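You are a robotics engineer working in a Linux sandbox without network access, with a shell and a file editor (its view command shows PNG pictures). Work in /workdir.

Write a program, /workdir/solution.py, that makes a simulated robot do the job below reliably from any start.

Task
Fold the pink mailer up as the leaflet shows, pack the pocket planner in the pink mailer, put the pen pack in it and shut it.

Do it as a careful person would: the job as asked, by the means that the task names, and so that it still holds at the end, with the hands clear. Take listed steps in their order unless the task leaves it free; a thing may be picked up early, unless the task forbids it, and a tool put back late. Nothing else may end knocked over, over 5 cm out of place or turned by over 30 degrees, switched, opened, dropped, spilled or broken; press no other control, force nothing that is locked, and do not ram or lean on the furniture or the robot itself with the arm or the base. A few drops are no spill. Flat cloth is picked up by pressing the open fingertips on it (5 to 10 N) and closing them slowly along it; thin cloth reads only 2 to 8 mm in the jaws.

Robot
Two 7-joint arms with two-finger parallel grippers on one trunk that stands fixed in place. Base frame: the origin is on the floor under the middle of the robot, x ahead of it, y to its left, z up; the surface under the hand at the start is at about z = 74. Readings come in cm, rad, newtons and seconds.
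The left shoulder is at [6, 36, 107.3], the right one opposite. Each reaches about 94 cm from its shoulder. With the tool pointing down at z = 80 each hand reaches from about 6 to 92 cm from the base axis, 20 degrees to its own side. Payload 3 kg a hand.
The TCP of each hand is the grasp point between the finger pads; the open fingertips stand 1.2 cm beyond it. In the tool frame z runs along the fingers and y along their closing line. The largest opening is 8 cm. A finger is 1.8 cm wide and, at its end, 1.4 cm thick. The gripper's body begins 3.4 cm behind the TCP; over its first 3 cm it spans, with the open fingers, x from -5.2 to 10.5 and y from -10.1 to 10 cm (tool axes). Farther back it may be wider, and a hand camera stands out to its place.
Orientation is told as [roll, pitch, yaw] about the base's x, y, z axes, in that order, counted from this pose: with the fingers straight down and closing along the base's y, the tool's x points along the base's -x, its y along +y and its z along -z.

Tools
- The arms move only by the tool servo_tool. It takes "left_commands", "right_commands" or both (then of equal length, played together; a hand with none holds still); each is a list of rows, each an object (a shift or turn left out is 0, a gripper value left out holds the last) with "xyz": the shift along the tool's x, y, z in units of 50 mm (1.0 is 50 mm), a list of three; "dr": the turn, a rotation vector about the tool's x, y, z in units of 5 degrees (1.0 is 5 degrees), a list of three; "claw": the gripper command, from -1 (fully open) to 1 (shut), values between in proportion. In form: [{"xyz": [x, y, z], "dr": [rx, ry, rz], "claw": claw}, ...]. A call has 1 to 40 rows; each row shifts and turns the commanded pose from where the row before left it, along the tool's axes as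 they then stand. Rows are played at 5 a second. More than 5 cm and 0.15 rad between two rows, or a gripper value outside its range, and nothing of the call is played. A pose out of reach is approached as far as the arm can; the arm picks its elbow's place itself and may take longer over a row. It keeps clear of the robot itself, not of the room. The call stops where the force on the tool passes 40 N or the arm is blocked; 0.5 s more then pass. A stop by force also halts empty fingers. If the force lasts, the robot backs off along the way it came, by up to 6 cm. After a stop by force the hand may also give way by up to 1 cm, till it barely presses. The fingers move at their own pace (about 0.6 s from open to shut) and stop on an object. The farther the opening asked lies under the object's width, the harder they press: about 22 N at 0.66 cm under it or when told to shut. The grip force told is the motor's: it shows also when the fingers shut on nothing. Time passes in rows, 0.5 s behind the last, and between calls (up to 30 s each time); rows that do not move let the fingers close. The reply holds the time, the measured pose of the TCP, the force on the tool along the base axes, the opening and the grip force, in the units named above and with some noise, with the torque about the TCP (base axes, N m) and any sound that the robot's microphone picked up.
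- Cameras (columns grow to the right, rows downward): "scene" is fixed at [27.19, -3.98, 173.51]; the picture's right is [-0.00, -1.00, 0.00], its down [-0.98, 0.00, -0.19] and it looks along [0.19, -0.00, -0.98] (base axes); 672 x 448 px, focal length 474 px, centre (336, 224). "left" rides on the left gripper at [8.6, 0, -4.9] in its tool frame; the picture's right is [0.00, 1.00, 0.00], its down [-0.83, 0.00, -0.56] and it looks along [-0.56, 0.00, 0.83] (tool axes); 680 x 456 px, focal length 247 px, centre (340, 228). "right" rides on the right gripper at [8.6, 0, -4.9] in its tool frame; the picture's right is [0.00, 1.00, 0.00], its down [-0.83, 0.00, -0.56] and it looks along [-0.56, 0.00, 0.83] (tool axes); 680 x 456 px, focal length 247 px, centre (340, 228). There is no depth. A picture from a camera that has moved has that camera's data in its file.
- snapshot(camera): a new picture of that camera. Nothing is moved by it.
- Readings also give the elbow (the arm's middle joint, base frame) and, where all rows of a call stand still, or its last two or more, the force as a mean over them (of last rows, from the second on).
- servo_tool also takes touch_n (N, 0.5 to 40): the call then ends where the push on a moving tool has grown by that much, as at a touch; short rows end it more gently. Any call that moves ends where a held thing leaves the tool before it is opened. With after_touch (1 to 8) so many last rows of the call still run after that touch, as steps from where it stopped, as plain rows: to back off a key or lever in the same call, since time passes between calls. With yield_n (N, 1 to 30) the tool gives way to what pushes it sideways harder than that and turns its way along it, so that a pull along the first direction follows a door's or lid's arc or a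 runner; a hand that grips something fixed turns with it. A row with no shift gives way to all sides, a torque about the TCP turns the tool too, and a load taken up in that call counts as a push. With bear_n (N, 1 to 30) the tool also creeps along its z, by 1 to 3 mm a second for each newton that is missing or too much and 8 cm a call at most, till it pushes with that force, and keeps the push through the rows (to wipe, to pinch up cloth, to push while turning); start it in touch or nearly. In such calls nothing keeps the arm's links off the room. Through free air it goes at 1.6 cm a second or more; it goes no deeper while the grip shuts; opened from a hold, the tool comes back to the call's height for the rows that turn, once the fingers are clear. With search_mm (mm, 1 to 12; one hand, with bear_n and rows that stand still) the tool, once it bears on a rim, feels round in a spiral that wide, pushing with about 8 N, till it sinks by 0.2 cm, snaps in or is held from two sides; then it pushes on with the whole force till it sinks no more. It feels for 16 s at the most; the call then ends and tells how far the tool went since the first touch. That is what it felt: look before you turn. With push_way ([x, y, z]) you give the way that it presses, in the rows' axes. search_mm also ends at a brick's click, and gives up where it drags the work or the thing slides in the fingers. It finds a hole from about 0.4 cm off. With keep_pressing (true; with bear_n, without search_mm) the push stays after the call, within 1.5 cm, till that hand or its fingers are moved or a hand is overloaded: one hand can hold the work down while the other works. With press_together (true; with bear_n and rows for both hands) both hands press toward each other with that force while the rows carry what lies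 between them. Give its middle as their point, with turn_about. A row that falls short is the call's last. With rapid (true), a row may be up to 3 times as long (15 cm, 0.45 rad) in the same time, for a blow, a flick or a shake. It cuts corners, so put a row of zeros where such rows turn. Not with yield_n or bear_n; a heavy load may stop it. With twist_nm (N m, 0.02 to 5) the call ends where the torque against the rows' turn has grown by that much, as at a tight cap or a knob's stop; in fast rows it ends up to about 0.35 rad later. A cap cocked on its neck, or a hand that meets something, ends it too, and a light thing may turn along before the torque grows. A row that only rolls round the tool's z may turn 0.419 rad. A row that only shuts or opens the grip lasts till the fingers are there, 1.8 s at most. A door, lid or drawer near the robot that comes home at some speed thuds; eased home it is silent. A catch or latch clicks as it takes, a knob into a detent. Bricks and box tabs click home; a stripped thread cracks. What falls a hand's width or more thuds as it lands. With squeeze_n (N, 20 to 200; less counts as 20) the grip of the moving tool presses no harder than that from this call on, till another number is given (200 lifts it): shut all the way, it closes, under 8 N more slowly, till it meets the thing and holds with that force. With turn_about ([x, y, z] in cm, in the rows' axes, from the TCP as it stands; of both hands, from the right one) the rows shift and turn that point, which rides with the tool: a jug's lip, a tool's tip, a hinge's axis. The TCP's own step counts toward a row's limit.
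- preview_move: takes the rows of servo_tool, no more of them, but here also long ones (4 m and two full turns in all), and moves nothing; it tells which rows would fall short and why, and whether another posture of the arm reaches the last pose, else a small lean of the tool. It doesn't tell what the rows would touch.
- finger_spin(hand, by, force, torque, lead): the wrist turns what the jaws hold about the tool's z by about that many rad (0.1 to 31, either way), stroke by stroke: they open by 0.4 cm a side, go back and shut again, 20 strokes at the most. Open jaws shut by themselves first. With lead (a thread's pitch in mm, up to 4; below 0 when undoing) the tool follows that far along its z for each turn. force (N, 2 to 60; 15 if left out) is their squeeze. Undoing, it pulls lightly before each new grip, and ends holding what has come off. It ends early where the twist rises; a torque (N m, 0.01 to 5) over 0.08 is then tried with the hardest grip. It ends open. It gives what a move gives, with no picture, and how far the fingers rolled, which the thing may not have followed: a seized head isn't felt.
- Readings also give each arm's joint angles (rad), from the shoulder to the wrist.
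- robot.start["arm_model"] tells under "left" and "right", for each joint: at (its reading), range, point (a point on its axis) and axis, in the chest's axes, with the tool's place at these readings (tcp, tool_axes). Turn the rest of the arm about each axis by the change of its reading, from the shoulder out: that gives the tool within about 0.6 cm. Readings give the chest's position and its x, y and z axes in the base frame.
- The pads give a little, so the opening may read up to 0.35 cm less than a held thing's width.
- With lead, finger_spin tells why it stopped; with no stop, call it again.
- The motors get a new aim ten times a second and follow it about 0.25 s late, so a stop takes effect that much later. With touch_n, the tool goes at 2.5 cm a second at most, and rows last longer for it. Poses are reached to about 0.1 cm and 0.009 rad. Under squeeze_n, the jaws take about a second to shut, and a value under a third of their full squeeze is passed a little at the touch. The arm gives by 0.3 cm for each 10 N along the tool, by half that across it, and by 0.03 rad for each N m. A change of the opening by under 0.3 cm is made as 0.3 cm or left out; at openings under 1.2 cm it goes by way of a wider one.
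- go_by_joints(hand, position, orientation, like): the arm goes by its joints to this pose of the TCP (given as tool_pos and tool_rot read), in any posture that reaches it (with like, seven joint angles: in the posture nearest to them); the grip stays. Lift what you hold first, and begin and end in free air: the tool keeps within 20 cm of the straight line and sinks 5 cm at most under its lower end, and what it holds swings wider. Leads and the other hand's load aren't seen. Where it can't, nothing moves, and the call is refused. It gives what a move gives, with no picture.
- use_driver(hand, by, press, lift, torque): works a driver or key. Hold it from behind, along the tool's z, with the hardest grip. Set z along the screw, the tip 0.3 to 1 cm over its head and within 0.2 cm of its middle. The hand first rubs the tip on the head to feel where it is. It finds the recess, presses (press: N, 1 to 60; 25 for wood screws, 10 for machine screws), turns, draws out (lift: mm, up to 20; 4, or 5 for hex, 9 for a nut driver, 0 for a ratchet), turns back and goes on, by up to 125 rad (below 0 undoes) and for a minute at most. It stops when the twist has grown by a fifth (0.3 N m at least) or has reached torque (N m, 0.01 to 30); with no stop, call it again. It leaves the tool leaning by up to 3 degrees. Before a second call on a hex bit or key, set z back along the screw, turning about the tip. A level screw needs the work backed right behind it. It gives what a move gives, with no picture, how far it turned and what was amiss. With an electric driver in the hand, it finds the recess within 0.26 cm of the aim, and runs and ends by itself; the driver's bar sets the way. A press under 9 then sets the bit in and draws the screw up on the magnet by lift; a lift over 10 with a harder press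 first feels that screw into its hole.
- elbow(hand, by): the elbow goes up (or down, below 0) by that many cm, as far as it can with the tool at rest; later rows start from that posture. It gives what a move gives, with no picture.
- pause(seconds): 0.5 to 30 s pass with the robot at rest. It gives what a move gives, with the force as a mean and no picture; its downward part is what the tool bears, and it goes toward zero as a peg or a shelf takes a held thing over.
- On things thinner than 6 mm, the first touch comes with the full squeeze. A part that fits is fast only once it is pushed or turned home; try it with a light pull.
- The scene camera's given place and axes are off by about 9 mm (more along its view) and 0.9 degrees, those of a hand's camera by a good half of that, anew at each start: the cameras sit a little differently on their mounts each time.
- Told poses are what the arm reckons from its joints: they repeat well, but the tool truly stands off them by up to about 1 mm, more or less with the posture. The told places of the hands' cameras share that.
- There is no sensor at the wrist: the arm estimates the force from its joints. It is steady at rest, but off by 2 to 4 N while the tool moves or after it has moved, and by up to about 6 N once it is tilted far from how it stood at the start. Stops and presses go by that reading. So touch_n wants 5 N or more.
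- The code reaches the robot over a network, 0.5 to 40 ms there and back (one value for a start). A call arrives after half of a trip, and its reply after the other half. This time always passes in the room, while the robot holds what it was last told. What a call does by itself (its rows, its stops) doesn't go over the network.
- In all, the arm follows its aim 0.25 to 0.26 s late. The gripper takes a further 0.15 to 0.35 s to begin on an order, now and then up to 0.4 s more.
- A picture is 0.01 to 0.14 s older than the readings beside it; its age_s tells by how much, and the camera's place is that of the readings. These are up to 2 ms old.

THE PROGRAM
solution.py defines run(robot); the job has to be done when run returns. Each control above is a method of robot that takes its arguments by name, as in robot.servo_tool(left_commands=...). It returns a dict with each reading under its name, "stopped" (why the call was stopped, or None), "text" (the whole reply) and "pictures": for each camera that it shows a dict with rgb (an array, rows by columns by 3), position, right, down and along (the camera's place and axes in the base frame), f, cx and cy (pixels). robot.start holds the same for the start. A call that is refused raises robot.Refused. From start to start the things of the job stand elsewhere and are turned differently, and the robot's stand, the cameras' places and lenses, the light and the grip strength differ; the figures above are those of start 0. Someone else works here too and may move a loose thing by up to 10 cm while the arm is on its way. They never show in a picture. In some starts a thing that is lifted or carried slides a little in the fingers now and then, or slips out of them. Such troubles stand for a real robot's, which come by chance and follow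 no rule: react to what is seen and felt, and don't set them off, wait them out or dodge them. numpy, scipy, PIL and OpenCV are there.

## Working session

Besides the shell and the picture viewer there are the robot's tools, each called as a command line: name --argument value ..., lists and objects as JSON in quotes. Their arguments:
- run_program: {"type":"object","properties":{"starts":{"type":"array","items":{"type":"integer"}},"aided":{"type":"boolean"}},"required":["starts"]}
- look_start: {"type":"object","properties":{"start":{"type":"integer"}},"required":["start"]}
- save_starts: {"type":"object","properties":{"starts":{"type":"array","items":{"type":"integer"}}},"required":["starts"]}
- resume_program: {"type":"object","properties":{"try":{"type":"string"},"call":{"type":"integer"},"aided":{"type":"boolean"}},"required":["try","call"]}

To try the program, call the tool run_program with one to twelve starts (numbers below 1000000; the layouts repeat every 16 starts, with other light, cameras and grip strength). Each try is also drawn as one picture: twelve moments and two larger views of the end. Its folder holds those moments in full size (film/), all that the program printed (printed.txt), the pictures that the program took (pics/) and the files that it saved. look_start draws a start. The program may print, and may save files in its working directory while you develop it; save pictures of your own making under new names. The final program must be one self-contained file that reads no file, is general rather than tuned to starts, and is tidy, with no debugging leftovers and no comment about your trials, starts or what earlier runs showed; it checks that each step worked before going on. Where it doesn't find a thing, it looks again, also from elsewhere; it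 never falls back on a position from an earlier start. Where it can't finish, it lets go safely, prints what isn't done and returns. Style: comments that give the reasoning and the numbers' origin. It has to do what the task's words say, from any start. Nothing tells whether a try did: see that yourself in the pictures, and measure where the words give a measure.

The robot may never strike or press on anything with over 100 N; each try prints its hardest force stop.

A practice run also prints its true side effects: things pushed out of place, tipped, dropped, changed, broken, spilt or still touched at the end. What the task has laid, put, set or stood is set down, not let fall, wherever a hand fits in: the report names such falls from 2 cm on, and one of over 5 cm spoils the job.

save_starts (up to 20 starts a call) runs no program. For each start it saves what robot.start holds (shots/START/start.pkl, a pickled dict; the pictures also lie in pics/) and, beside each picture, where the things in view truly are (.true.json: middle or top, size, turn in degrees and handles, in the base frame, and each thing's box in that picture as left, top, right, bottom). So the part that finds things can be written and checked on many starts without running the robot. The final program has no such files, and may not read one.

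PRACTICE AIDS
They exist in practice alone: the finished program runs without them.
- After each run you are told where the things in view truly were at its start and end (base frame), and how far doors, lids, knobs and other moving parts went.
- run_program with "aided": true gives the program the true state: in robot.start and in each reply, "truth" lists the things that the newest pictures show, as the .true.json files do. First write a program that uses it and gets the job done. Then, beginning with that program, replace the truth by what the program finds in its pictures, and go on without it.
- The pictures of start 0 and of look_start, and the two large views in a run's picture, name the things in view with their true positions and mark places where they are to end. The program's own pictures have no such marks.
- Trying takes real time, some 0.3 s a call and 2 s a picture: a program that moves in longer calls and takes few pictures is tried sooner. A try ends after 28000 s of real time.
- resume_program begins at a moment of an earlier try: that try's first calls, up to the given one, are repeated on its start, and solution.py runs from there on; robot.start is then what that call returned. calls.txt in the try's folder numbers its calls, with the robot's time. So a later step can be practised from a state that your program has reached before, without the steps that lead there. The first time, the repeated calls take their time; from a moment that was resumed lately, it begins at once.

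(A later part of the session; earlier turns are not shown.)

```bash
cd /workdir; cat p/e_worker.py p/f_walls.py
```

```text
# ---------------------------------------------------------------- looking

MIDDLE = V(0, 4.5, 0)                   # of the flat blank, which lies within 23 cm of this point
CAMERA = V(8.6, 0, -4.9 - TIP)          # from between the fingertips
GAZE = 24                               # between the fingers and the middle of what the camera sees beside them
WORLD = on_table(0, 0)


def watch(frame, target, heading, tilt, distance):
    """Waypoint for a look at target, from this heading and tilt off the vertical."""
    return frame(target, axes(heading, tilt - GAZE), 8, CAMERA + distance * V(-sin(GAZE), 0, cos(GAZE)))


class Worker(Arms):
    """The arms, with what is known of the cameras, the mailer and the place to work at."""

    def __init__(self, robot):
        super().__init__(robot)
        self.mounts = {hand: np.zeros(6) for hand in HANDS}
        self.state = {}
        self.depth = self.left = None   # the bare table's far end, and the y at which the blank is worked
        self.holder = None              # the hand that grips the front wall

    @property
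    def box(self):
        return on_table(self.state['x'], self.state['y'], self.state['yaw'])

    def side(self, hand):
        """The mailer's frame, mirrored so that x points to the hand's side."""
        return self.box.side(OWN[hand])

    def angle(self, panel):
        return self.state.get(panel, 0)

    def view(self, hand):
        self.call('snapshot', camera=hand)
        blocks = []
        for each in HANDS:
            (place, tool), (fingers, body) = self.pose(each), hand_blocks(self.gap(each))
            blocks += [corners @ tool.T + place for corners in (fingers if each == hand else fingers + body)]
        return View(self.reading['pictures'][hand], self.mounts[hand], blocks)

    def park(self, hand):
        """Up and out to the hand's own side, where it hides nothing."""
        self.travel(hand, WORLD((45, 8 + 38 * OWN[hand], 30), axes(180), 8))

    def over_blank(self, hand, turn, tilt, across=0):
        line = (self.box.point(MIDDLE) - SHOULDER[hand]) * (1, 1, 0)
        middle = SHOULDER[hand] * (1, 1, 0) + line * min(1, 64 / np.linalg.norm(line))      # within easy reach
        heading = easy_heading(hand, middle) + turn
        return watch(WORLD, middle + Rz(heading) @ V(0, across, 0), heading, tilt, 34)

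    def lookouts(self, hand):
        """Places to see the mailer from. The raised lid is seen from the side and front, so that the leaflet's pink
        drawings aren't behind it. Only a low view shows whether a shut lid is level with the walls."""
        if self.angle('back') <= 30:
            return [self.over_blank(hand, *shot) for shot in ((0, 24), (50, 35), (-50, 35))]
        if self.angle('lid') > 75 and hand == 'left':
            return [watch(self.box, (0, 0, 6), heading, 72, 32) for heading in (25, 0, 45)]
        return [watch(self.side(hand), (0, 2, 8), heading, tilt, 36) for heading, tilt in ((-20, 56), (10, 45), (-40, 50))]

    def look(self, *hands, panels=()):
        """Finds the mailer and the angles of these panels again, from one lookout of each hand after another."""
        views = []
        for number in range(3):
            for hand in hands:
                self.travel(hand, self.lookouts(hand)[number], out=self.angle('back') > 30, loose=True)
            views += [self.view(hand) for hand in hands]
            if self.recognise(views, panels):
                return
        raise Trouble('the mailer is not to be seen as it should be')

    def recognise(self, views, panels=()):
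        """Fits the mailer where it was, and else where the newest views have most pink."""
        fits = [fit_mailer(views, self.state, panels)]
        for view in views[-2:]:
            if max(agreement for _, agreement in fits) < .8:
                patch = largest_patch((view.shares['pink'] > .5) & view.clear)
                moved = search(view, MAILER, self.state, patch, self.state['yaw'] + np.arange(-60, 61, 10))
                fits.append(fit_mailer(views, moved, panels))
        state, self.agreement = max(fits, key=lambda entry: entry[1])
        if self.agreement > .68:
            self.state = state
        return self.agreement > .68

    def confirm(self, *hands):
        """A last look from where the hands are, as the mailer may have been moved while they came."""
        state, self.agreement = fit([self.view(hand) for hand in hands], MAILER, self.state, PLACE, (10, 5, 4))
        if self.agreement < .5 or np.abs(MAILER.corners(state) - MAILER.corners(self.state)).max() > 1.2:
            raise Trouble('the mailer has moved')
        if self.angle('back') <= 30:    # such close views are good enough for the flat blank only
            self.state = state

    def find_blank(self):
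        """Looks straight down on the table before the robot, then on its parts. Returns the view that shows the blank."""
        for spot in ((55, 10, 0), (55, 25, 0), (50, -2, 0), (65, 12, 0)):
            self.travel('left', watch(WORLD, spot, 180, 8, 40))
            view = self.view('left')
            patch = largest_patch((view.shares['pink'] > .5) & view.clear)
            if patch.sum() > 5000:
                state = fit([view], MAILER, search(view, MAILER, self.state, patch, range(0, 360, 10)), PLACE)[0]
                if overlap(view, MAILER, state, patch) > .85:
                    self.state = state
                    return view
        raise Trouble('the mailer is not to be found')

    def calibrate(self):
        """Views of the blank tell how the cameras sit on their mounts: as told, they put it up to 1.3 cm off. A step
        sideways shows a mount's turn, and views from different sides show its shift."""
        views = []
        for hand in HANDS:
            for shot in ((0, 24, 14), (0, 24, -14), (50, 35), (0, 52), (-50, 35)):
                self.travel(hand, self.over_blank(hand, *shot))
                views.append(self.view(hand))
            self.park(hand)
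        state, agreement = fit(views, MAILER, self.state, PLACE, (20, 10, 5, 4, 4), list(self.mounts.values()))
        if agreement < .82:
            self.mounts = {hand: np.zeros(6) for hand in HANDS}
            raise Trouble('the views of the blank disagree')
        self.state = state

    def find_item(self, item):
        """Looks over the table to the right of the mailer, then round about. What lies inside the mailer doesn't count."""
        for spot in ((56, -28, 0), (48, -16, 0), (66, -16, 0), (44, -36, 0), (68, -36, 0), (66, 2, 0)):
            self.travel('right', watch(WORLD, spot, 210, 15, 34), loose=True)
            state = spot_item(self.view('right'), item, TABLE + .35)    # on the tray's floor
            if state and (np.abs(self.box.local(item.frame(state).origin)[:2]) > (SIDE, END)).any():
                return state
        raise Trouble(f'the {item.name} is not to be found')


# ---------------------------------------------------------------- the flat blank
# A crease springs back by 35 to 55 degrees, more the farther it is bent, and eases while it is held. So every panel is
# bent well past where it is to stay and kept there for some seconds.
# A finger is 1.8 wide and 1.4 thick, which gives the .9 and .7 in the moves below. The arm gives 1 cm to 25 N.

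# The blank is worked with its front wall toward the left hand, and the box with its front away from the robot: each hand
# then has one side to itself, and the lid leans back toward the robot, clear of the leaflet.
FLAT_YAW, WALL_YAW, PACK_YAW = 178, 97, 90
TOE = V(-.9, 0, 0)      # the edge of the fingertips that faces away from the camera


def survey(bot):
    """Sets the cameras right and sees how much room the leaflet and the items' tray leave."""
    bot.park('right')
    bot.depth = free_depth(bot.find_blank())
    bot.calibrate()
    tray = np.mean([bot.find_item(item)['y'] for item in (PLANNER, PENS)])
    bot.left = np.clip(tray + 41.5, 18, 22)     # the blank's radius, the tray's, and room for the right hand's camera


def site(bot, room, inward=0):
    """Where to work: 55 cm out suits both arms, if that leaves this much room before the leaflet."""
    return V(min(55, bot.depth - room), bot.left - inward)


def flat_site(bot, yaw, *touched):
    """The blank's frame at the site: its edge 2 cm from the leaflet at least, and the spots that a hand touches 9 cm."""
    ahead = [MAILER.corners({'x': 0, 'y': 0, 'yaw': yaw})[:, 0].max() + 2] + [(Rz(yaw) @ spot)[0] + 9 for spot in touched]
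    return on_table(*site(bot, max(ahead) - (Rz(yaw) @ MIDDLE)[0]), yaw).child(-MIDDLE)


def expect(bot, panel, low, high):
    if not low <= bot.angle(panel) <= high:
        raise Trouble(f'{panel} stands at {bot.angle(panel):.0f} degrees')


def slide_blank(bot, turn):
    """One stroke: the shut hands stand in two opposite notches of the blank, bring it to the site and turn it there."""
    yaw, strokes = bot.state['yaw'], []
    for s in (1, -1):
        notches = V(-14.6 * s, -7.2, 0), V(8.85 * s, 22.7, 0)   # beside a front ear and beside the tuck, 3 mm clear
        for left, right in (notches, notches[::-1]):
            # Beyond these slants of the line between the hands, one arm comes in the other's way.
            slant = wrap(yaw + azimuth(left - right) - 90)
            part = np.clip(slant + turn, -68, 45) - slant
            if -72 <= slant <= 49:
                strokes.append((abs(part) - .05 * abs(slant + part + 10), part, {'left': left, 'right': right}))
    _, part, notch = max(strokes, key=lambda stroke: stroke[0])
    frames = [bot.box] + [flat_site(bot, yaw + angle, *notch.values()) for angle in span(0, part, 5)]
    heading = {hand: min((0, 180), key=lambda choice: max(twist(hand, frame(notch[hand], axes(choice))) for frame in frames))
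               for hand in HANDS}

    def standing(hand, frame, height, out):
        # Upright, a hand reaches 80 cm from its shoulder; leaning back toward it, 8 cm more.
        line = frame.local(SHOULDER[hand]) - notch[hand]
        tool = axes(heading[hand], np.clip(2 * (np.hypot(*line[:2]) - 72), 0, 24), azimuth(line))
        return frame(notch[hand] + out * np.sign(notch[hand]) + V(0, 0, height + np.abs(tool[2, :2]) @ (.9, 1.4)), tool, 0)

    def both(frames, height, out=0):
        return {hand: [standing(hand, frame, height, out) for frame in frames] for hand in HANDS}

    for hand in HANDS:
        bot.travel(hand, both(frames[:1], 12)[hand][0])
    bot.confirm(*HANDS)
    frames[0] = bot.box
    bot.go(both(frames[:1], .8))
    bot.go(both(frames[:1], .12), step=.4)
    bot.go(both(frames[1:], .12), step=.7)
    bot.go(both(frames[-1:], .4, 1), step=.5)
    bot.go(both(frames[-1:], 12, 1))
    bot.state.update(x=frames[-1].origin[0], y=frames[-1].origin[1], yaw=yaw + part)


def lay_out(bot):
    for _ in range(6):
        bot.park('right')
        bot.look('left', panels=['front', 'back'])
        turn = wrap(FLAT_YAW - bot.state['yaw'])
        if bot.angle('back') > 30 or abs(turn) < 6 and np.linalg.norm(bot.box.origin - flat_site(bot, FLAT_YAW).origin) < 2.5:
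            return
        slide_blank(bot, turn)
    raise Trouble('the blank does not come to the site')


def hold_down(bot, spot, lean, force):
    """The open right hand presses the blank on the table, leaning away from where the left one works."""
    tool, place = axes(90, lean), V(*spot, BOARD + .9 * sin(lean))
    bot.move('right', bot.box(place + V(0, 0, 8), tool, 6))
    bot.press('right', lambda up: bot.box(place + V(0, 0, up), tool), force)


def lift_edge(bot):
    """Gets a finger under the front wall. One finger presses against the cut edge, which is all that friction needs to
    raise it by a centimetre. The hand then swivels, so that the other finger comes under the wall and takes it on."""
    hinge, width, bite, gap = bot.box.child((0, -END, 0)), 5.75, .4, 6.5
    pusher, lifter = TOE - V(0, gap / 2 + .7, 0), TOE + V(0, gap / 2 + .7, -.55)

    def at(finger, angle, radius, up, roll, swivel, lean=-12):
        place = V(-finger[1], -radius * cos(angle), radius * sin(angle) + up)
        return hinge(place, Rz(swivel) @ Ry(-roll) @ axes(-90, lean), gap, finger)

    first, radius, sag = np.degrees(.95 / width), width, 0
    if bot.angle('front') > first + 2:      # it stands high enough already
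        bot.move('left', *[at(lifter, first, width + 2, up, 4, -2) for up in (5, 0)])
    else:
        bot.move('left', *[at(pusher, 0, width + .6, up, -4, 6) for up in (3, .5)])
        bot.move('left', at(pusher, 0, width + .6, -.1, -4, 6), at(pusher, 0, width - bite, -.05, -4, 6), step=.25)
        bot.move('left', *[at(pusher, 8 * t, width - bite, 0, 5 * t - 4, 6) for t in (.25, .5, .75, 1)])
        # Where the finger has come to tells the edge's true radius, and how far the arm sags under its load.
        reached = hinge.local(bot.tip('left', pusher))
        radius, sag = np.hypot(*reached[1:]) - bite - .08, (width - bite) * sin(8) - reached[2]
        bot.move('left', *[at(pusher, first, radius, sag, 4, swivel) for swivel in (6, 3, 1, -1)])
    way = []
    for angle in span(first, 55, 2.5):
        fade = np.interp(angle, (30, 50), (1, 0))
        way.append(at(lifter, angle, radius + np.interp(angle, (25, 45), (-.15, .15)), sag * fade, 4 * fade,
                      np.interp(angle, (first, first + 6), (-2, -6)) * fade, np.interp(angle, (20, 55), (-12, 40))))
    bot.move('left', *way, turn=5.2)


def raise_front(bot):
    def behind_wall(first, last):
        return [bot.box((0, -END - 4.8 * cos(a) - HALF * sin(a), HALF + 4.8 * sin(a) - HALF * cos(a)), axes(-90, 40), None, TOE)
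                for a in span(first, last, 5)]

    lay_out(bot)
    if bot.angle('front') > 58 or bot.angle('back') > 30:
        return
    bot.travel('left', bot.box((0, -20, 15), axes(-90), 6.5))
    bot.travel('right', bot.box((0, 10, 15), axes(90)))
    bot.confirm('left')
    hold_down(bot, (0, 2.5), 22, 28)
    bot.confirm('left')
    lift_edge(bot)
    bot.move('left', *behind_wall(60, 125))
    bot.pause(3)
    bot.move('left', *behind_wall(120, 65), bot.box((0, -6, 9), axes(-90, 20)), bot.box((0, -14, 16), axes(-90)))
    bot.move('right', bot.shifted('right', 1.5), bot.shifted('right', 8), bot.box((0, 10, 15), axes(90)), step=2)
    bot.park('right')
    bot.state['front'] = 75
    bot.look('left', panels=['front'])
    expect(bot, 'front', 58, 100)


# ---------------------------------------------------------------- holding the mailer by its front wall

def on_wall(side, gap=None, out=0, wall=90, lean=25, height=3.25):
    """The grip on the front wall: off its middle and leaning outward, which leaves the other side to the other hand."""
    tool = axes(0, lean)
    return side.child((5, -END, HALF), Rx(90 - wall))(V(0, 0, height) - out * tool[:, 2], tool, gap)


def check_board(bot, hand):
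    if not BOARD - .15 < bot.gap(hand) < BOARD + .2:
        raise Trouble(f'the {hand} hand does not hold the board')


def pinch(bot, hand):
    bot.move(hand, bot.shifted(hand, gap=0), hold=3)
    check_board(bot, hand)


def let_go(bot):
    hand, bot.holder = bot.holder, None
    bot.move(hand, bot.shifted(hand, gap=2.5), hold=1, loose=True)
    bot.move(hand, bot.shifted(hand, back=6), (bot.side(hand).point((19, -6, 16)), bot.aim[hand][1], None))


def take_hold(bot, hand):
    """This hand grips the front wall, and then the other one lets go of it."""
    if bot.holder == hand:
        return
    bot.look(hand, *[OTHER[hand]] * (not bot.holder), panels=['back', 'lid', *['front'] * (not bot.holder)])
    side, wall = bot.side(hand), bot.angle('front')
    bot.travel(hand, on_wall(side, 2.5 if bot.holder else 4, 16, wall), out=True)
    bot.move(hand, on_wall(side, None, 0, wall), step=2.5)
    pinch(bot, hand)
    if bot.holder:
        let_go(bot)
    bot.holder = hand
    bot.move(hand, on_wall(side))
    bot.state['front'] = 90


def carry(bot, place, yaw):
    """The holder slides the mailer to another place."""
    start, (tcp, tool) = bot.box, bot.aim[bot.holder]
    first, goal = V(*[bot.state[key] for key in PLACE]), V(*place, yaw)
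    goal[2] = first[2] + wrap(yaw - first[2])
    way = []
    for t, up in [(t, .4) for t in span(0, 1, .2)] + [(1, 0)]:
        frame = on_table(*(first + (goal - first) * t))
        way.append((frame.point(start.local(tcp) + V(0, 0, up)), frame.matrix @ start.matrix.T @ tool, None))
    bot.move(bot.holder, *way, step=2.5)
    check_board(bot, bot.holder)
    bot.state.update(zip(PLACE, goal))


def raise_back(bot):
    """The right hand holds the lid down while the left one swings the floor up by the front wall, and on over the back
    wall once the right hand has gone. When the floor comes down again, back wall and lid rise."""
    def swung(back, front, slack, gap=None, out=0):
        # slack keeps the grip a little inside its circle, so that it doesn't drag the lid from under the right hand
        floor = box.child((0, END, HALF), Rx(-back)).child((0, slack - END, -HALF))
        return on_wall(floor, gap, out, front, 13, 2.5)

    def swing(*keys):
        bot.move('left', *[swung(*key) for key in blend(keys, 5)])
        check_board(bot, 'left')

    raise_front(bot)    # only looks, unless a failed swing has left the front wall too flat to grip
    if bot.angle('back') > 30:
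        return
    front = bot.angle('front')
    bot.travel('right', bot.box((3, 25, 15), axes(90)))
    box = bot.box
    bot.travel('left', swung(0, front, 0, 4, 8))
    bot.confirm('right')
    box = bot.box
    bot.move('left', swung(0, front, 0))
    pinch(bot, 'left')
    bot.holder = 'left'
    hold_down(bot, (1, 20.7), 20, 25)
    # The front wall folds out as the floor rises, so that the hand stays above the table and within reach.
    swing((0, front, 0), (10, 75, .3), (25, 70, .35), (45, 45, .3), (65, 10, .25), (95, -20, .25))
    bot.move('right', box((1, 21.5, 3.5), axes(90, 20)), box((1, 45, 14), axes(90, 20)))
    swing((95, -20, .25), (115, -10, .3), (137, -5, .35))
    bot.pause(8)
    swing((137, -5, .35), (100, 0, .1), (80, 15, 0), (40, 55, 0), (0, 90, 0))
    bot.state.update(front=90, back=70)
    carry(bot, site(bot, 21, 3), WALL_YAW)
    bot.look('right', panels=['back', 'lid'])
    expect(bot, 'back', 30, 100)


def crease_walls(bot):
    """Both walls still lean out, and so the corners of their ears would stick up and jam the side walls. The right hand
    pins the mailer by its flat side, and the left one pushes each wall far enough over to stay upright."""
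    def pinning(up):
        return bot.side('right')((18.5, 0, BOARD + .9 * sin(10) + up), axes(0, 10), 7)

    def pushing(end, y, z, lean):
        return bot.box((-2.5, end * y, z), axes(90 * end, lean), 6, TOE)

    def behind(end, angle, radius, lean):
        # While the front wall lies flatter than the finger leans, the finger's side takes it by the edge.
        below = 1.2 * (angle < 90 - lean and end < 0)
        return pushing(end, END + (radius + below) * cos(angle) + HALF * sin(angle) - below * sin(lean),
                       HALF + (radius + below) * sin(angle) - HALF * cos(angle) - below * cos(lean), lean)

    if not bot.holder:
        bot.look(*HANDS, panels=['front', 'back', 'lid'])
    bot.travel('right', pinning(12), out=True)
    bot.press('right', pinning, 27)
    if bot.holder:
        let_go(bot)
    # At first the hand's body pushes the lid; the fingers take over low down before the lid's own crease would give.
    clear = END + 21.7 * cos(min(bot.angle('back'), 85)) + 3.8
    bot.travel('left', bot.box((14, 4, 27), axes(45), 6))
    bot.travel('left', pushing(1, clear, 24, 25))
    bot.move('left', pushing(1, clear, 8, 25))
    way = [behind(1, *key) for key in blend([(85, 7.5, 25), (105, 7.5, 25), (130, 5.5, 22), (150, 5, 12)], 5)]
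    bot.move('left', *way, step=1.5)
    bot.pause(5)
    bot.move('left', *way[::-1], pushing(1, 12, 8, 25), step=1)
    bot.move('left', pushing(1, 12, 26, 25))
    bot.travel('left', pushing(-1, 11, 25, 10), out=True)
    way = [behind(-1, angle, 4.55, np.interp(angle, (80, 130), (10, 30))) for angle in span(20, 150, 5)]
    bot.move('left', *way)
    bot.pause(5)
    bot.move('left', *way[:9:-1], pushing(-1, 9, 14, 10), bot.box((22, -8, 16), axes(-90, 10)))
    bot.move('right', pinning(1.5), pinning(12), step=2)
    bot.state.update({(ear, s): -8 for ear in ('front ear', 'back ear') for s in (1, -1)}, front=84, back=86)
    bot.look(*HANDS, panels=['front', 'back', 'lid'])
    expect(bot, 'front', 76, 105)
    expect(bot, 'back', 78, 100)


def ready(bot, hand, *panels):
    """Before this hand works on its side: the other one holds the mailer at the site, and it has been looked at."""
    take_hold(bot, OTHER[hand])
    bot.look(hand, panels=['back', 'lid', *panels])
    if np.linalg.norm(bot.box.origin[:2] - site(bot, 21, 3)) > 2 or abs(wrap(bot.state['yaw'] - WALL_YAW)) > 4:
        bot.park(hand)
        carry(bot, site(bot, 21, 3), WALL_YAW)
        bot.look(hand, panels=['back', 'lid', *panels])
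    return bot.side(hand)


# ---------------------------------------------------------------- ears and side walls

def fold_ear(bot, hand, end):
    """The open hand's inner finger sweeps the ear (end: -1 front, 1 back) round; the other one passes outside the box.
    The lid's wing is right above a back ear, so there the hand reaches in from the side and then leans away from it."""
    def behind(angle, out=0):
        heading = np.interp(angle, (-25, 15, 55), (0, -40, -90)) if end > 0 else -90
        tool = axes(heading, np.interp(angle, (50, 90), (35, 31)) if end > 0 else 0)
        along, inward = V(cos(angle), -end * sin(angle), 0), V(-sin(angle), -end * cos(angle), 0)
        clear = HALF + .9 * abs(sin(angle + heading)) + .7 * abs(cos(angle + heading))
        radius = np.interp(angle, (30, 90), (4, 3.7))
        return side(V(EAR_X, hinge, 2.8) + radius * along - clear * inward - out * tool[:, 2], tool, 8, V(0, 4.7, 0))

    wall = 'back' if end > 0 else 'front'
    ear = wall + ' ear', OWN[hand]
    side = ready(bot, hand, ear)
    hinge = end * (END + 2.8 / np.tan(np.radians(bot.angle(wall))))     # at the fingers' height
    first = -32 if end > 0 else max(bot.angle(ear), -5) - 15
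    bot.travel(hand, behind(first, 11), out=True)
    bot.move(hand, *[behind(angle) for angle in span(first, 160, 7.5)])
    bot.pause(2)
    bot.move(hand, *[behind(angle) for angle in span(160, 62, 7.5)])
    bot.move(hand, bot.shifted(hand, up=8))
    bot.state[ear] = 90
    bot.look(hand, panels=['back', 'lid', ear])
    expect(bot, ear, 70, 115)


def right_back_wall(bot, hand, side):
    """Folding the ears has pushed the back wall out, so that their corners stick up where the side wall's top is to lie.
    A finger draws the ear forward and down by its top edge, which is 5.6 high when the wall is upright."""
    way = [side((EAR_X, y, z), axes(-90, 35), 8, V(.9, 4.7, 0)) for y, z in ((2, 12), (3.6, 7.5), (3.6, 5.6), (2.6, 5), (2.1, 4.9))]
    bot.travel(hand, way[0], out=True)
    bot.move(hand, *way[1:], step=1)
    bot.pause(5)
    bot.move(hand, bot.shifted(hand, up=2), side((21, -2, 13), axes(-90, 20)))


def on_inner(outer, roll, radius):
    """Point on the inner wall's outer face; roll is the sum of the two creases at the side wall's top."""
    def toward(angle):
        return V(cos(angle), 0, sin(angle))

    return V(SIDE, 0, HALF) + WALL * toward(outer) + ROLL * toward(outer + roll / 2) + radius * toward(outer + roll) \
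        + HALF * toward(outer + roll - 90)


def roll_side(bot, hand):
    """The holder tips the mailer so that a finger gets under the side's end. The finger lifts the side up and over the ears.
    Then one finger stays behind the outer wall, and the other one pushes the inner wall down and draws it in."""
    def tipped(angle):
        return side.child((-rest, 0, 0), Ry(-angle)).child((rest, 0, 0))

    def finger(frame, place, lean, gap, edge=1.4):
        return frame(place, axes(-90 + .5 * max(lean - 10, 0), lean, 0), gap, V(0, gap / 2 + edge, 0))

    side, holder, reach = ready(bot, hand), OTHER[hand], 21.07
    first = not bot.angle(('outer', OWN[holder]))
    if first:
        right_back_wall(bot, hand, side)
    rest = SIDE + (WALL if first else HALF)     # the crease that the tipped mailer rests on
    tip = np.degrees(7 / (reach + rest))
    end = side.local(tipped(tip).point((reach, 0, 0)))
    bot.travel(hand, finger(side, end + V(2.5, 0, 9), 35, 0), out=True)
    bot.go({holder: [on_wall(tipped(tip).side(-1))], hand: [finger(side, end + V(2.5, 0, 5), 35, 0)]})
    check_board(bot, holder)
    bot.move(hand, finger(side, end + V(1.5, 0, -2.2), 35, 0), finger(side, end + V(-.9, 0, -2.2), 35, 0), step=1)
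    keys = blend([(tip, 5, 0), (tip / 2, 25, 8), (0, 50, 20), (0, 75, 35)], 5)
    bot.go({holder: [on_wall(tipped(angle).side(-1)) for angle, _, _ in keys],
            hand: [finger(tipped(angle), on_inner(outer, roll, 4.4), np.interp(outer, (40, 75), (35, 10)), 0) for angle, outer, roll in keys]})
    bot.move(hand, *[finger(side, on_inner(outer, roll, 4.4), lean, gap)
                     for outer, roll, lean, gap in blend([(75, 35, 10, 0), (90, 50, 0, 6), (90, 90, 0, 7)], 5)])
    if hand == 'right':
        bot.elbow_out(hand)
    way = []
    for down in span(0, 60, 7.5):
        place = on_inner(90, 90 + down, np.interp(down, (0, 30, 60), (3.4, 4.2, 3.7)))
        way.append(finger(side, place, 0, np.interp(down, (0, 45, 60), (7, 10.3 - place[0], 9.8 - place[0])) if down else 7, 0))
    bot.move(hand, *way[:5], step=.5)
    bot.move(hand, *way[5:], step=.5)
    check_board(bot, holder)
    latch_side(bot, hand, side)


def latch_side(bot, hand, side):
    """With the fingers astride the side wall, they pinch the inner wall in and the palm presses the top down, till both
    tabs have clicked into their slots."""
    def at(x, height, gap=None):
        return side((x, 0, height), axes(-90), gap)

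    def work(*way, **options):
        bot.move(hand, *way, loose=True, **options)

    middle, goal = SIDE - ROLL / 2, bot.clicks + 2
    work(at(7.9, 2.8, 3.6), at(7.9, 2.7, 3), at(7.9, 2.6, 2.3), step=.3, hold=1)
    for low in (.9, .8, *[.7] * 7):
        work(at(8.3, 2.2, 1.5), at(middle, 2.2, .9), step=.15, hold=4)
        work(at(middle, low), step=.3, hold=5)
        work(at(middle, low, 1.6), hold=3)
        work(at(middle, low - .1), hold=3)
        work(at(middle, 2.3, 2.3), step=.4)
        if bot.clicks >= goal:
            break
    bot.move(hand, at(middle, 9))
    bot.travel(hand, side((21, -5, 16), axes(-90)))
    bot.state.update({(panel, OWN[hand]): 90 for panel in ('outer', 'top', 'inner')}, back=89)
    if bot.clicks < goal:
        raise Trouble('the tabs have not clicked')
```

```bash
cd /workdir; cat p/g_lid.py p/h_run.py; cat mk.py; cat tr.py
```

```text
# ---------------------------------------------------------------- wings and tuck

def on_lid(lid, radius, off=0):
    """Point on the lid, off toward its outer face."""
    return V(0, END - radius * sin(lid) + off * cos(lid), RIM + radius * cos(lid) + off * sin(lid))


def on_tuck(lid, tuck, radius, off=0):
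    angle = lid + tuck
    return on_lid(lid, LID) + V(0, off * cos(angle) - radius * sin(angle), radius * cos(angle) + off * sin(angle))


def packing_site(bot):
    return on_table(site(bot, 21)[0], 5, PACK_YAW)


def set_for_packing(bot):
    """The box goes nearer to the tray, where the right hand has room on all sides of it."""
    take_hold(bot, 'left')
    bot.park('right')
    carry(bot, packing_site(bot).origin[:2], PACK_YAW)
    let_go(bot)


def find_box(bot, *panels):
    """Looks at the box. If it has been moved off its site, both hands take it between them and slide it back."""
    def both(frame, out, up=0):
        return {hand: [frame.side(OWN[hand])((SIDE + HALF + out, 0, 4 + up), axes(0, 25), 6, TOE)] for hand in HANDS}

    bot.look(*HANDS, panels=panels)
    goal = packing_site(bot)
    if np.linalg.norm(goal.origin - bot.box.origin) > 3.5 or abs(wrap(bot.state['yaw'] - PACK_YAW)) > 8:
        for hand, way in both(bot.box, 6, 12).items():
            bot.travel(hand, *way, out=True)
        bot.go(both(bot.box, 1.5))
        bot.go(both(bot.box, -.1), step=.5)
        bot.go(both(goal, -.1), step=1, turn=2)
        bot.go(both(goal, 1.5))
        bot.go(both(goal, 6, 12))
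        bot.state.update(x=goal.origin[0], y=goal.origin[1], yaw=PACK_YAW)
        bot.look(*HANDS, panels=panels)


def start_wings(bot):
    """Both hands pinch a wing. While one turns its wing in, the other one keeps the lid from giving way."""
    def at(hand, angle, gap=None, out=0):
        tool = Rz(-angle) @ axes(0, 45)
        return bot.side(hand)(V(WING_X + 3.4 * cos(angle), END - 3.4 * sin(angle), 12.3) - out * tool[:, 2], tool, gap)

    find_box(bot, 'lid', *WINGS)
    if min(map(bot.angle, WINGS)) > 45:
        return
    for hand in HANDS:
        bot.travel(hand, at(hand, 0, 4, 10), out=True)
    bot.confirm(*HANDS)
    bot.go({hand: [at(hand, 0)] for hand in HANDS})
    bot.go({hand: [at(hand, 0, 0)] for hand in HANDS}, hold=3)
    for hand, back in zip(HANDS, (45, 60)):     # the left hand makes room for the right one's turn
        check_board(bot, hand)
        bot.move(hand, *[at(hand, angle) for angle in span(0, 110, 7)])
        bot.pause(3)
        bot.move(hand, *[at(hand, angle) for angle in span(110, back, 7)])
    bot.move('left', *[at('left', angle) for angle in span(45, 60, 7)])
    bot.go({hand: [at(hand, 60, 2.5)] for hand in HANDS}, hold=2, loose=True)
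    bot.go({hand: [at(hand, 60, 2.5, 6), at(hand, 30, 2.5, 12)] for hand in HANDS})
    bot.state.update({wing: 60 for wing in WINGS})


def crease_wings(bot):
    """Each hand then closes on its wing and the lid's back, and so bends the wing far enough to stay a little past square.
    One that is 5 degrees short of it would land on the side wall when the lid comes down."""
    def squeezing(angle):
        radius = np.interp(angle, (80, 100, 120), (3.8, 3.2, 3.8))
        front = END - radius * sin(angle) + HALF * cos(angle) + np.interp(angle, (70, 100), (1.4, 0))
        rear = front + 4.2 if angle <= 100 else np.interp(angle, (100, 115), (6.4, 5.55))
        return V(WING_X + radius * cos(angle) + HALF * sin(angle) + .38, (front + rear) / 2, 11.5), rear - front

    def both(angles, shift=V(0, 0, 0)):
        return {hand: [bot.side(hand)(place + shift, axes(0, 65), gap) for place, gap in map(squeezing, angles)] for hand in HANDS}

    find_box(bot, 'lid', *WINGS)
    away = both([40], V(8, 0, 4))
    for hand in HANDS:
        bot.travel(hand, away[hand][0], out=True)
    bot.confirm(*HANDS)
    bot.go(both([40, *span(45, 100, 7)]))
    bot.go(both(span(103, 120, 3)), loose=True)
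    bot.go(both(span(123, 159, 3)), hold=2, loose=True)
    bot.pause(5)
    bot.go(both(span(154, 70, 4)), loose=True)
    bot.go(away)
    bot.state.update({wing: 94 for wing in WINGS})
    bot.look(*HANDS, panels=['lid', 'tuck', *WINGS])
    for wing in WINGS:
        expect(bot, wing, 85, 112)


WINGS = ('wing', 1), ('wing', -1)


def pinning(bot, up, out=0):
    """The left hand's lower finger edges on top of its side wall. It lies nearly level, so that the wing passes it."""
    return bot.box((SIDE - ROLL / 2 + out, 0, RIM + HALF + up), axes(180, 72, 0), 6.2, TOE)


def pin(bot):
    bot.travel('left', pinning(bot, 9, 9), out=True)
    bot.move('left', pinning(bot, 3))
    bot.press('left', lambda up: pinning(bot, up), 24)


def unpin(bot):
    bot.move('left', pinning(bot, 1.5), pinning(bot, 9, 9), step=2.5)


def fold_tuck(bot):
    """The right hand pinches the tuck and turns it in, while it takes the lid back. So the lid stays open for packing."""
    def at(lid, tuck, gap=None, out=0):
        return bot.side('right')(on_tuck(lid, tuck, 2.2 + out) + V(1.5, 0, 0), Rx(lid + tuck) @ axes(0), gap)

    find_box(bot, 'lid', 'tuck')
    first = bot.angle('lid'), bot.angle('tuck')
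    pin(bot)
    bot.travel('right', at(*first, 4, 8), out=True)
    bot.move('right', at(*first))
    pinch(bot, 'right')
    bot.move('right', *[at(*key) for key in blend([first, (-45, 50), (-90, 118)], 5)])
    bot.pause(3)
    bot.move('right', *[at(*key) for key in blend([(-90, 118), (-52, 68)], 5)])
    bot.move('right', at(-52, 68, 3), hold=2, loose=True)
    bot.move('right', at(-52, 68, 3, 9))
    unpin(bot)
    bot.state.update(lid=-51, tuck=66)
    bot.look(*HANDS, panels=['lid', 'tuck'])
    expect(bot, 'tuck', 50, 85)
    expect(bot, 'lid', -70, -35)


# ---------------------------------------------------------------- packing

class Packing:
    """How one item goes in. The hand is wider than the box, so it takes the item near one end, grip from its middle, and
    holds it in at place with this pitch and roll. The item is let go with its lowest corner just above its ground."""

    def __init__(self, item, grip, place, pitch, roll, ground):
        self.item, self.place, self.pitch, self.roll, self.ground = item, place, pitch, roll, ground
        self.spot = V(-grip, 0, .5 * sin(pitch) - .1)

    def holding(self, frame, shift=(0, 0, 0), gap=None):
        """The right hand's waypoint that has the item at this frame, shifted in the base's axes."""
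        return Frame(frame.origin + shift, frame.matrix)(self.spot, axes(180, self.pitch), gap)

    def is_held(self, bot):
        return abs(bot.gap('right') - self.item.size[1]) < .5 and bot.reading['right_grip_force'] > 5

    def check_grip(self, bot):
        if not self.is_held(bot):
            raise Trouble(f'the {self.item.name} is not in the hand')

    def is_in(self, bot):
        """Looks down into the box."""
        bot.travel('right', watch(bot.side('right'), (0, 0, 2), -15, 20, 30), out=True)
        state = spot_item(bot.view('right'), self.item, TABLE + self.ground)
        return state and (np.abs(bot.box.local(self.item.frame(state).origin)[:2]) < (SIDE, END)).all()

    def lying(self, state):
        """The item's frame, turned so that the end to grip is the easier one."""
        if not state:
            raise Trouble(f'the {self.item.name} has moved')
        return min((self.item.frame(state | {'yaw': state['yaw'] + turn}) for turn in (0, 180)),
                   key=lambda frame: twist('right', self.holding(frame)))

    def pick_up(self, bot):
        """Returns where the item lay. It is seen again from close above, as it may have been moved while the hand came."""
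        lying = self.lying(bot.find_item(self.item))
        bot.travel('right', self.holding(lying, (0, 0, 12), min(8, self.item.size[1] + 2.4)))
        for number in range(4):
            before, lying = lying, self.lying(spot_item(bot.view('right'), self.item, TABLE + .35))
            if number and np.linalg.norm(lying.origin - before.origin) < .6:
                break
            bot.move('right', self.holding(lying, (0, 0, 5)))
        bot.move('right', self.holding(lying, (0, 0, 2.5)))
        bot.move('right', self.holding(lying), step=.4, touch_n=8)
        bot.move('right', self.holding(lying, gap=0), hold=4)
        return lying

    def put_back(self, bot, lying):
        """Lays the item down where it lay. If it droops, the tray turns it level again."""
        bot.move('right', bot.shifted('right', up=max(0, TABLE + 15 - bot.tip('right')[2])), loose=True)
        bot.move('right', self.holding(lying, (0, 0, 12)), step=2.5, loose=True)
        bot.move('right', self.holding(lying, (0, 0, .15)), step=.8, loose=True)

    def __call__(self, bot):
        find_box(bot, 'lid')
        if self.is_in(bot):
            return
        lying = self.pick_up(bot)
        try:
            self.put_in(bot, lying)
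        except Trouble:
            if self.is_held(bot):
                self.put_back(bot, lying)
            raise
        if not self.is_in(bot):
            raise Trouble(f'the {self.item.name} does not lie in the box')

    def put_in(self, bot, lying):
        def above(x, y, up, gap=None):
            return self.holding(bot.box.child(self.place, Ry(self.pitch) @ Rx(self.roll)), bot.box.matrix @ (x, y, up), gap)

        self.check_grip(bot)
        # It comes over the box's front corner, as the palm would meet the wing from the side.
        bot.move('right', self.holding(lying, (0, 0, 2)), self.holding(lying, (0, 0, 9)), above(-19, -5, 8), step=2.5)
        bot.look('left', panels=['lid'])
        self.check_grip(bot)
        matrix = bot.pose('right')[1] @ axes(180, self.pitch).T
        angle = droop(bot.view('right'), self.item, Frame(bot.tip('right') - matrix @ self.spot, matrix), self.spot)
        if angle > 16:      # the floor turns a slighter one back as the item comes down on it
            raise Trouble(f'the {self.item.name} has turned in the fingers')
        up = 7.5 + 9 * sin(angle)
        bot.move('right', above(-17, -5, up), above(-1, -4, up), above(0, 0, up), above(0, 0, 5), step=2.5)
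        bot.move('right', above(0, 0, 2), above(0, 0, 0), step=.8)
        bot.move('right', above(0, 0, 0, self.item.size[1] + .7), hold=4, loose=True)
        bot.move('right', above(0, 0, 3), above(-2, 0, 14), step=2)


# ---------------------------------------------------------------- shutting

def raise_lid(bot):
    """A finger behind the lid bends it forward, so that it rests leaning a little over the box."""
    def at(lid, up=0):
        place = on_lid(lid, 8.28, HALF) if lid > 0 else on_lid(lid, LID) + V(0, HALF, -np.interp(lid, (-50, 0), (1.2, 2.2)))
        return bot.side('right')(place + V(3, 0, up), axes(-90, np.interp(lid, (-30, -10), (-12, 0))), 0, -TOE)

    find_box(bot, 'lid', 'tuck')
    if bot.angle('lid') > -20:      # a wing has caught on a side wall
        crease_wings(bot)
    first = bot.angle('lid') - 17
    pin(bot)
    bot.travel('right', at(first, 12), out=True)
    bot.move('right', *[at(lid) for lid in span(first, 0, 7.5)])
    bot.move('right', *[at(lid) for lid in span(6, 62, 7)], touch_n=11)
    bot.pause(3)
    bot.move('right', *[at(lid) for lid in span(62, 10, 7.5)], at(10, 7), bot.side('right')((8, -8, 22), axes(-90)))
    unpin(bot)
    bot.state['lid'] = 22
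    bot.look(*HANDS, panels=['lid', 'tuck'])
    expect(bot, 'lid', 10, 50)


def shut(bot):
    """The right hand comes down astride lid and tuck. Its front finger bends the tuck under and steers it in behind the
    front wall; its rear finger then presses the lid home. The left hand backs the box against the push."""
    def backing(out, up=0):
        return bot.box((2.6, END + HALF + out, 5.1 + up), axes(90, 38), 8, TOE)

    def steering(lid, tuck, up=0):
        place = on_tuck(lid, tuck, np.interp(tuck, (90, 115), (4, 3.2)) if lid < 55 else 3.2, HALF)
        below = (on_lid(lid, 0, HALF) - place) @ V(0, cos(lid), sin(lid))
        tilt = max(4, np.degrees(np.arcsin(min(1, below / gap))) - lid)     # keeps the rear finger above the lid
        return bot.side('right')(place + V(2.5, 0, up), Rx(tilt) @ axes(0), gap, V(0, gap / 2, 0))

    def pressing(lid, radius, up=0):
        tool = Rx(np.interp(lid, (68, 80), (3, 0))) @ axes(0)
        return bot.side('right')(on_lid(lid, radius, HALF) + V(2.5, 0, up), tool, None, V(0, -gap / 2, 0))

    find_box(bot, 'lid', 'tuck')
    gap, lid, tuck = 5.5, bot.angle('lid'), bot.angle('tuck')
    bot.travel('left', backing(4, 12), out=True)
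    bot.move('left', backing(1.5))
    bot.move('left', backing(0), step=.6)
    if lid > 66 and tuck > 80:      # the tuck is in already
        bot.travel('right', pressing(lid, 8.6, 8)[:2] + (gap,), out=True)
        bot.move('right', pressing(lid, 8.6, 1))
    else:
        bot.travel('right', steering(lid, tuck, 8), out=True)
        bot.move('right', steering(lid, tuck, 2))
        keys = [(lid, tuck - 6), (lid, tuck), *[(max(lid, angle), bend) for angle, bend in ((36, 80), (40, 90), (45, 105), (52, 117))]]
        bot.move('right', *[steering(*key) for key in blend(keys, 4)], hold=2)
        bot.move('right', *[steering(*key) for key in blend([(52, 117), (62, 115), (68, 107)], 2)])
        bot.move('right', pressing(68, 5.5), pressing(72, 8.6), step=1, turn=4.6)
    bot.move('right', *[pressing(angle, 8.6) for angle in span(max(74, min(lid, 86)), 92, 3)], hold=2)
    bot.pause(5)
    bot.move('right', pressing(90, 8.6, 1), pressing(90, 8.6, 2), pressing(90, 14, 12))
    bot.move('left', backing(2), backing(4, 10))
    bot.state.update(lid=90, tuck=90)
    bot.look(*HANDS, panels=['lid', 'tuck'])
    expect(bot, 'lid', 86, 100)
    expect(bot, 'tuck', 80, 135)


# ---------------------------------------------------------------- the job

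STEPS = [('finding the things', survey), ('raising the front wall', raise_front), ('raising the back wall', raise_back),
         ('creasing the walls', crease_walls),
         ('folding the left back ear', fold_ear, 'left', 1), ('folding the left front ear', fold_ear, 'left', -1),
         ('folding the right back ear', fold_ear, 'right', 1), ('folding the right front ear', fold_ear, 'right', -1),
         ('folding the left side wall', roll_side, 'left'), ('folding the right side wall', roll_side, 'right'),
         ('setting the box by the tray', set_for_packing),
         ('bending the wings', start_wings), ('creasing the wings', crease_wings), ('folding the tuck', fold_tuck),
         ('packing the pocket planner', Packing(PLANNER, 3.8, (0, .45, 3.05), 17, 8, BOARD)),
         ('packing the pen pack', Packing(PENS, 3.3, (.3, .8, 3.6), 0, 13.5, BOARD + PLANNER.size[2])),
         ('raising the lid', raise_lid), ('shutting the lid', shut)]


def stand_back(bot):
    """Lets go of everything and draws both hands out along their fingers."""
    bot.holder = None
    for hand in HANDS:
        if bot.tip(hand)[2] < TABLE + 23:
            bot.move(hand, bot.shifted(hand, gap=min(8, bot.gap(hand) + 2)), hold=1, loose=True)
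            bot.move(hand, bot.shifted(hand, back=7), step=1.5, loose=True)
            bot.move(hand, bot.shifted(hand, up=max(0, TABLE + 25 - bot.tip(hand)[2])), step=2.5, loose=True)


def run(robot):
    bot = Worker(robot)
    for number, (name, step, *arguments) in enumerate(STEPS):
        for _ in range(4):
            try:
                step(bot, *arguments)
                break
            except Trouble as trouble:
                print(f'Trouble while {name}: {trouble}.')
                stand_back(bot)
        else:
            print('Not done:', ', '.join(left[0] for left in STEPS[number:]) + '.')
            return
    for hand in HANDS:
        bot.park(hand)
    print('The mailer is folded, packed and shut.')
"""mk.py [final] | mk.py KEY=VALUE ..."""
import sys,glob
s=''.join(open(f).read() for f in sorted(glob.glob('/workdir/p/*.py')))
if sys.argv[1:]!=['final']:
    o=dict(TRUTH=0,QUIET=0,VERBOSE=(),FIRST=None,LAST=None,COUNT=None,EXP=None,ONCE=0)
    for a in sys.argv[1:]: k,v=a.split('=',1); o[k]=eval(v)
    s+='\n'+''.join('%s = %r\n'%kv for kv in o.items())+open('/workdir/dev.py').read()+(open('/workdir/'+o['EXP']).read() if o['EXP'] else '')
open('/workdir/solution.py','w').write(s); compile(s,'s','exec'); print(len(s.split('\n')),'lines')
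"""tr.py RUN first last : trace lines"""
import sys,glob,re
d=glob.glob('runs/%s'%sys.argv[1])[0]; on=False
for l in open(d+'/trace.txt'):
    m=re.match(r'\s+(?:#|NOTE |look |confirm )(\d+)',l)
    if m: on=int(sys.argv[2])<=int(m[1])<=int(sys.argv[3])
    if on: print(l.rstrip()[:170])
```

```bash
cd /workdir; cat dev.py; ls runs | tail -12; for r in runs/105_*; do echo $r; grep -n "Trouble" $r/printed.txt | head; done
```

```text
# ---- development hooks
import pickle, time
np.set_printoptions(precision=2, suppress=True, linewidth=200)
KEY = {'front wall': 'front', 'back wall': 'back', 'lid': 'lid', 'tuck flap': 'tuck'}
for _s, _n in ((1, 'right'), (-1, 'left')):
    KEY.update({f'{_n} {a}': (b, _s) for a, b in (('front ear', 'front ear'), ('back ear', 'back ear'), ('outer wall', 'outer'), ('wall top', 'top'), ('inner wall', 'inner'), ('lid wing', 'wing'))})
def short(k): return k[0].upper() if isinstance(k, str) else {'front ear': 'f', 'back ear': 'b', 'outer': 'O', 'top': 'T', 'inner': 'I', 'wing': 'W'}[k[0]] + '+-'[k[1] < 0]
Plain = Worker
class Worker(Plain):
    def __init__(s, robot):
        if 'arm_model' not in robot.start: robot.start['arm_model'] = pickle.load(open('/workdir/shots/1/start.pkl', 'rb'))['arm_model']
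        super().__init__(robot); s.T = {}; s.n = 0; s.note(); s.step = ''; s.was = {}; globals()['BOT'] = s
    def note(s):
        for t in s.reading.get('truth') or []:
            o = s.T.get(t['name']); s.T[t['name']] = t
            if o and t['name'] in ('pocket planner', 'pen pack') and not .5 < s.gap('right') < 6.4 and np.linalg.norm(V(*o['centre']) - t['centre']) > .5: print('  MOVED', s.n, t['name'], o['centre'], t['centre'])
    def call(s, tool, **a):
        try: super().call(tool, **a)
        except Trouble as e: print('  REFUSED', s.n, e, *[V(*v) if isinstance(v, list) and tool != 'servo_tool' else '' for v in a.values()], V(*s.reading[a.get('hand', 'left') + '_joint angles'])); raise
        s.n += 1; s.note(); r = s.reading
        notes = [l[:130] for l in r['text'].split('\n') if l and not any(k in l.split(':')[0] for k in ('time_s', 'tool_pos', 'tool_rot', 'wrist_force', 'mean force', 'torque', 'finger_gap', 'grip_force', 'joint angles', 'elbow', 'chest', 'joints allow', 'stops so far', 'stopped in'))] if tool != 'snapshot' else []
        if r['stopped'] and not ('left the tool' in r['stopped'] and 'side wall' in s.step): notes.append('STOP ' + r['stopped'][:90])
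        if notes: print('  NOTE', s.n, *notes)
        if VERBOSE and any(v in s.step for v in VERBOSE) and tool == 'servo_tool' and s.T: s.tell()
    def true(s):
        if 'pink mailer' not in s.T: return None
        m = s.T['pink mailer']; st = {'x': m['centre'][0], 'y': m['centre'][1], 'yaw': m['yaw']}
        P = [t for n, t in s.T.items() if 'axis' in t and n[12:] in ('front wall', 'back wall', 'left outer wall', 'right outer wall')]
        if P: st['yaw'] += np.clip(np.mean([(azimuth(t['axis']) - m['yaw'] + 45) % 90 - 45 for t in P]), -.5, .5)
        return st | {KEY[n[12:]]: t['now'] for n, t in s.T.items() if n[12:] in KEY}
    def changes(s):
        t = s.true(); out = ' '.join('%s=%.0f' % (short(k), v) for k, v in t.items() if k in KEY.values() and abs(v - s.was.get(k, 0)) > 2.5)
        s.was.update({k: v for k, v in t.items() if abs(v - s.was.get(k, 0)) > 2.5}); return out
    def tell(s):
        f = lambda v, d=1: '[' + ' '.join('%.*f' % (d, x) for x in v) + ']'; m = s.T['pink mailer']
        print('   #%d' % s.n, *['%s%s F%s g%.2f' % (h[0].upper(), f(s.box.local(s.tip(h))), f(s.box.matrix.T @ s.reading[h + '_wrist_force'], 0), s.gap(h)) for h in HANDS], 'M%s %.0f t%s' % (f(s.box.local(m['centre'])), wrap(m['yaw'] - s.state['yaw']), m['tilt']), s.changes(), *s.items())
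    def items(s):
        n = s.step[12:]
        if n not in s.T: return []
        t = s.T[n]; p, R = s.pose('right'); return ['I', s.box.local(t['centre']).round(1), '%.0f t%s' % (wrap(2 * (t['yaw'] - s.state['yaw'])) / 2, t['tilt']), 'hand', (R.T @ (t['centre'] - p)).round(1)]
    def view(s, hand):
        v = super().view(hand)
        if s.T: pickle.dump(dict(picture=v.picture | {'rgb': cv2.imencode('.png', v.picture['rgb'])[1]}, clear=np.packbits(v.clear), hand=hand, mount=s.mounts[hand].copy(), truth=s.true(), T=s.T, prior=dict(s.state), step=s.step, n=s.n), open('view%03d.pkl' % s.n, 'wb'))
        v.n = s.n; return v
    def recognise(s, views, panels=()):
        prior = dict(s.state); ok = super().recognise(views, panels); t = s.true()
        if t:
            pickle.dump(dict(views=[v.n for v in views], panels=list(panels), prior=prior, truth=t, step=s.step), open('look%03d.pkl' % s.n, 'wb'))
            e = V(s.state['x'] - t['x'], s.state['y'] - t['y'], wrap(s.state['yaw'] - t['yaw']) / 5); bad = ['%s %.0f/%.0f' % (short(k), s.angle(k), t.get(k, 0)) for k in panels if abs(s.angle(k) - t.get(k, 0)) > 4]
            if not QUIET and (not ok or np.abs(e).max() > .25 or bad): print('  look', s.n, ok, e, *bad)
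            if TRUTH == 1 or TRUTH == 2 and (not ok or np.abs(e).max() > .6 or any(abs(s.angle(k) - t.get(k, 0)) > 9 for k in panels)):
                if TRUTH == 2: print('  OVERRIDE', s.n, ok, '%.2f' % s.agreement, e, *bad)
                s.state.update({k: t[k] for k in ('x', 'y', 'yaw', *panels) if k in t}); return True
        return ok
    def confirm(s, *hands):
        try: super().confirm(*hands)
        finally:
            t = s.true()
            if t:
                e = V(s.state['x'] - t['x'], s.state['y'] - t['y'], wrap(s.state['yaw'] - t['yaw']) / 5)
                if s.agreement < .62 or not QUIET and np.abs(e).max() > .25: print('  confirm', s.n, '%.2f' % s.agreement, e)
                if TRUTH == 1: s.state.update({k: t[k] for k in ('x', 'y', 'yaw')})
_droop, _item = droop, spot_item
def droop(view, item, frame, spot):
    st = _droop(view, item, frame, spot); print('  droop', BOT.n, st); return st
def spot_item(view, item, ground):
    st = _item(view, item, ground); t = BOT.T.get(item.name)
    print('  item', BOT.n, item.name, *([(V(st['x'], st['y'], st['z']) - t['centre']).round(1), '%.0f' % (wrap(2 * (st['yaw'] - t['yaw'])) / 2)] if st and t else [st])); return st
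def traced(name, step):
    def go(bot, *a):
        bot.step = name; n = bot.n + 1
        try: step(bot, *a)
        finally:
            print('%s #%d-%d' % (name, n, bot.n), bot.changes() if bot.T else '', *(['depth', bot.depth, bot.left, bot.mounts['left'], bot.mounts['right']] if step is survey else []))
            if 'packing' in name and bot.T: print('  ', *['%s %s %.0f t%s' % (n, bot.box.local(bot.T[n]['centre']), wrap(2 * (bot.T[n]['yaw'] - bot.state['yaw'])) / 2, bot.T[n]['tilt']) for n in ('pocket planner', 'pen pack') if n in bot.T])
            pickle.dump({k: getattr(bot, k) for k in ('state', 'mounts', 'depth', 'left', 'holder', 'aim')}, open('bot%03d.pkl' % bot.n, 'wb'))
    return go
ALL = [(n, traced(n, f), *a) for n, f, *a in STEPS]
_run, _print = run, print
def print(*a):
    with open('trace.txt', 'a') as f: _print(*a, file=f)
    if str(a[0]).startswith(('Trouble', 'Not done', 'The mailer', '  OVERRIDE')): _print(*[str(x)[:110] for x in a])
def run(robot):
    import glob, re, os
    global STEPS
    first, t = 0, robot.start['time_s']
    if t > 1:
        for d in sorted(glob.glob('/workdir/runs/*'))[::-1]:
            for f in glob.glob(d + '/bot*.pkl'):
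                n = int(f[-7:-4]); L = [l.split() for l in open(d + '/calls.txt') if l.split()[0] == str(n)] if os.path.exists(d + '/calls.txt') else []
                if L and abs(float(L[0][1]) - t) < .11:
                    old = pickle.load(open(f, 'rb'))
                    if all(np.linalg.norm(old['aim'][h][0] - robot.start[h + '_tool_pos']) < 2 for h in HANDS): break
            else: continue
            break
        else: raise SystemError('no saved state')
        lines = open(d + ('/trace.txt' if os.path.exists(d + '/trace.txt') else '/printed.txt')).read().split('\n')
        i = [k for k, l in enumerate(lines) if re.match(r'\w.* #\d+-%d( |$)' % n, l)][0]
        name = lines[i].split(' #')[0]; again = any(l.startswith('Trouble while ' + name) for l in lines[i + 1:i + 3])
        first = [x[0] for x in ALL].index(name) + (not again) if FIRST is None else FIRST
        _init = Worker.__init__
        def _again(s, robot): _init(s, robot); s.__dict__.update(old); s.n = n
        Worker.__init__ = _again; print('resumed', f, first)
    STEPS = ALL[first:first + COUNT if COUNT else LAST]
    if COUNT or LAST:
        def once(bot, *a): raise SystemError('end')
        STEPS.append(('end', once))
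    try: _run(robot)
    except SystemError: pass
if ONCE:
    def stand_back(bot): raise SystemError('first trouble')
103_start98
104_start97
105_start120
105_start121
105_start122
105_start123
105_start124
105_start125
105_start126
105_start127
105_start128
105_start131
runs/105_start120
1:Trouble while raising the front wall: front stands at 2 degrees.
runs/105_start121
1:Trouble while raising the front wall: stopped in row 29 (left hand): the force on the tool passed its limit at
2:Trouble while creasing the walls: stopped in row 5 (right hand): the force on the tool passed its limit at 40 
runs/105_start122
1:Trouble while raising the front wall: stopped in row 8 (right hand): the force on the tool passed its limit at
runs/105_start123
1:Trouble while raising the front wall: front stands at 3 degrees.
2:Trouble while creasing the walls: stopped in row 5 (right hand): the force on the tool passed its limit at 40 
runs/105_start124
1:Trouble while raising the front wall: front stands at 3 degrees.
runs/105_start125
1:Trouble while creasing the walls: stopped in row 5 (right hand): the force on the tool passed its limit at 40 
runs/105_start126
1:Trouble while raising the lid: stopped in row 8 (right hand): the force on the tool changed by as much as was 
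runs/105_start127
1:Trouble while raising the front wall: stopped in row 29 (right hand): the force on the tool passed its limit a
runs/105_start128
1:Trouble while raising the front wall: front stands at 2 degrees.
runs/105_start131
```

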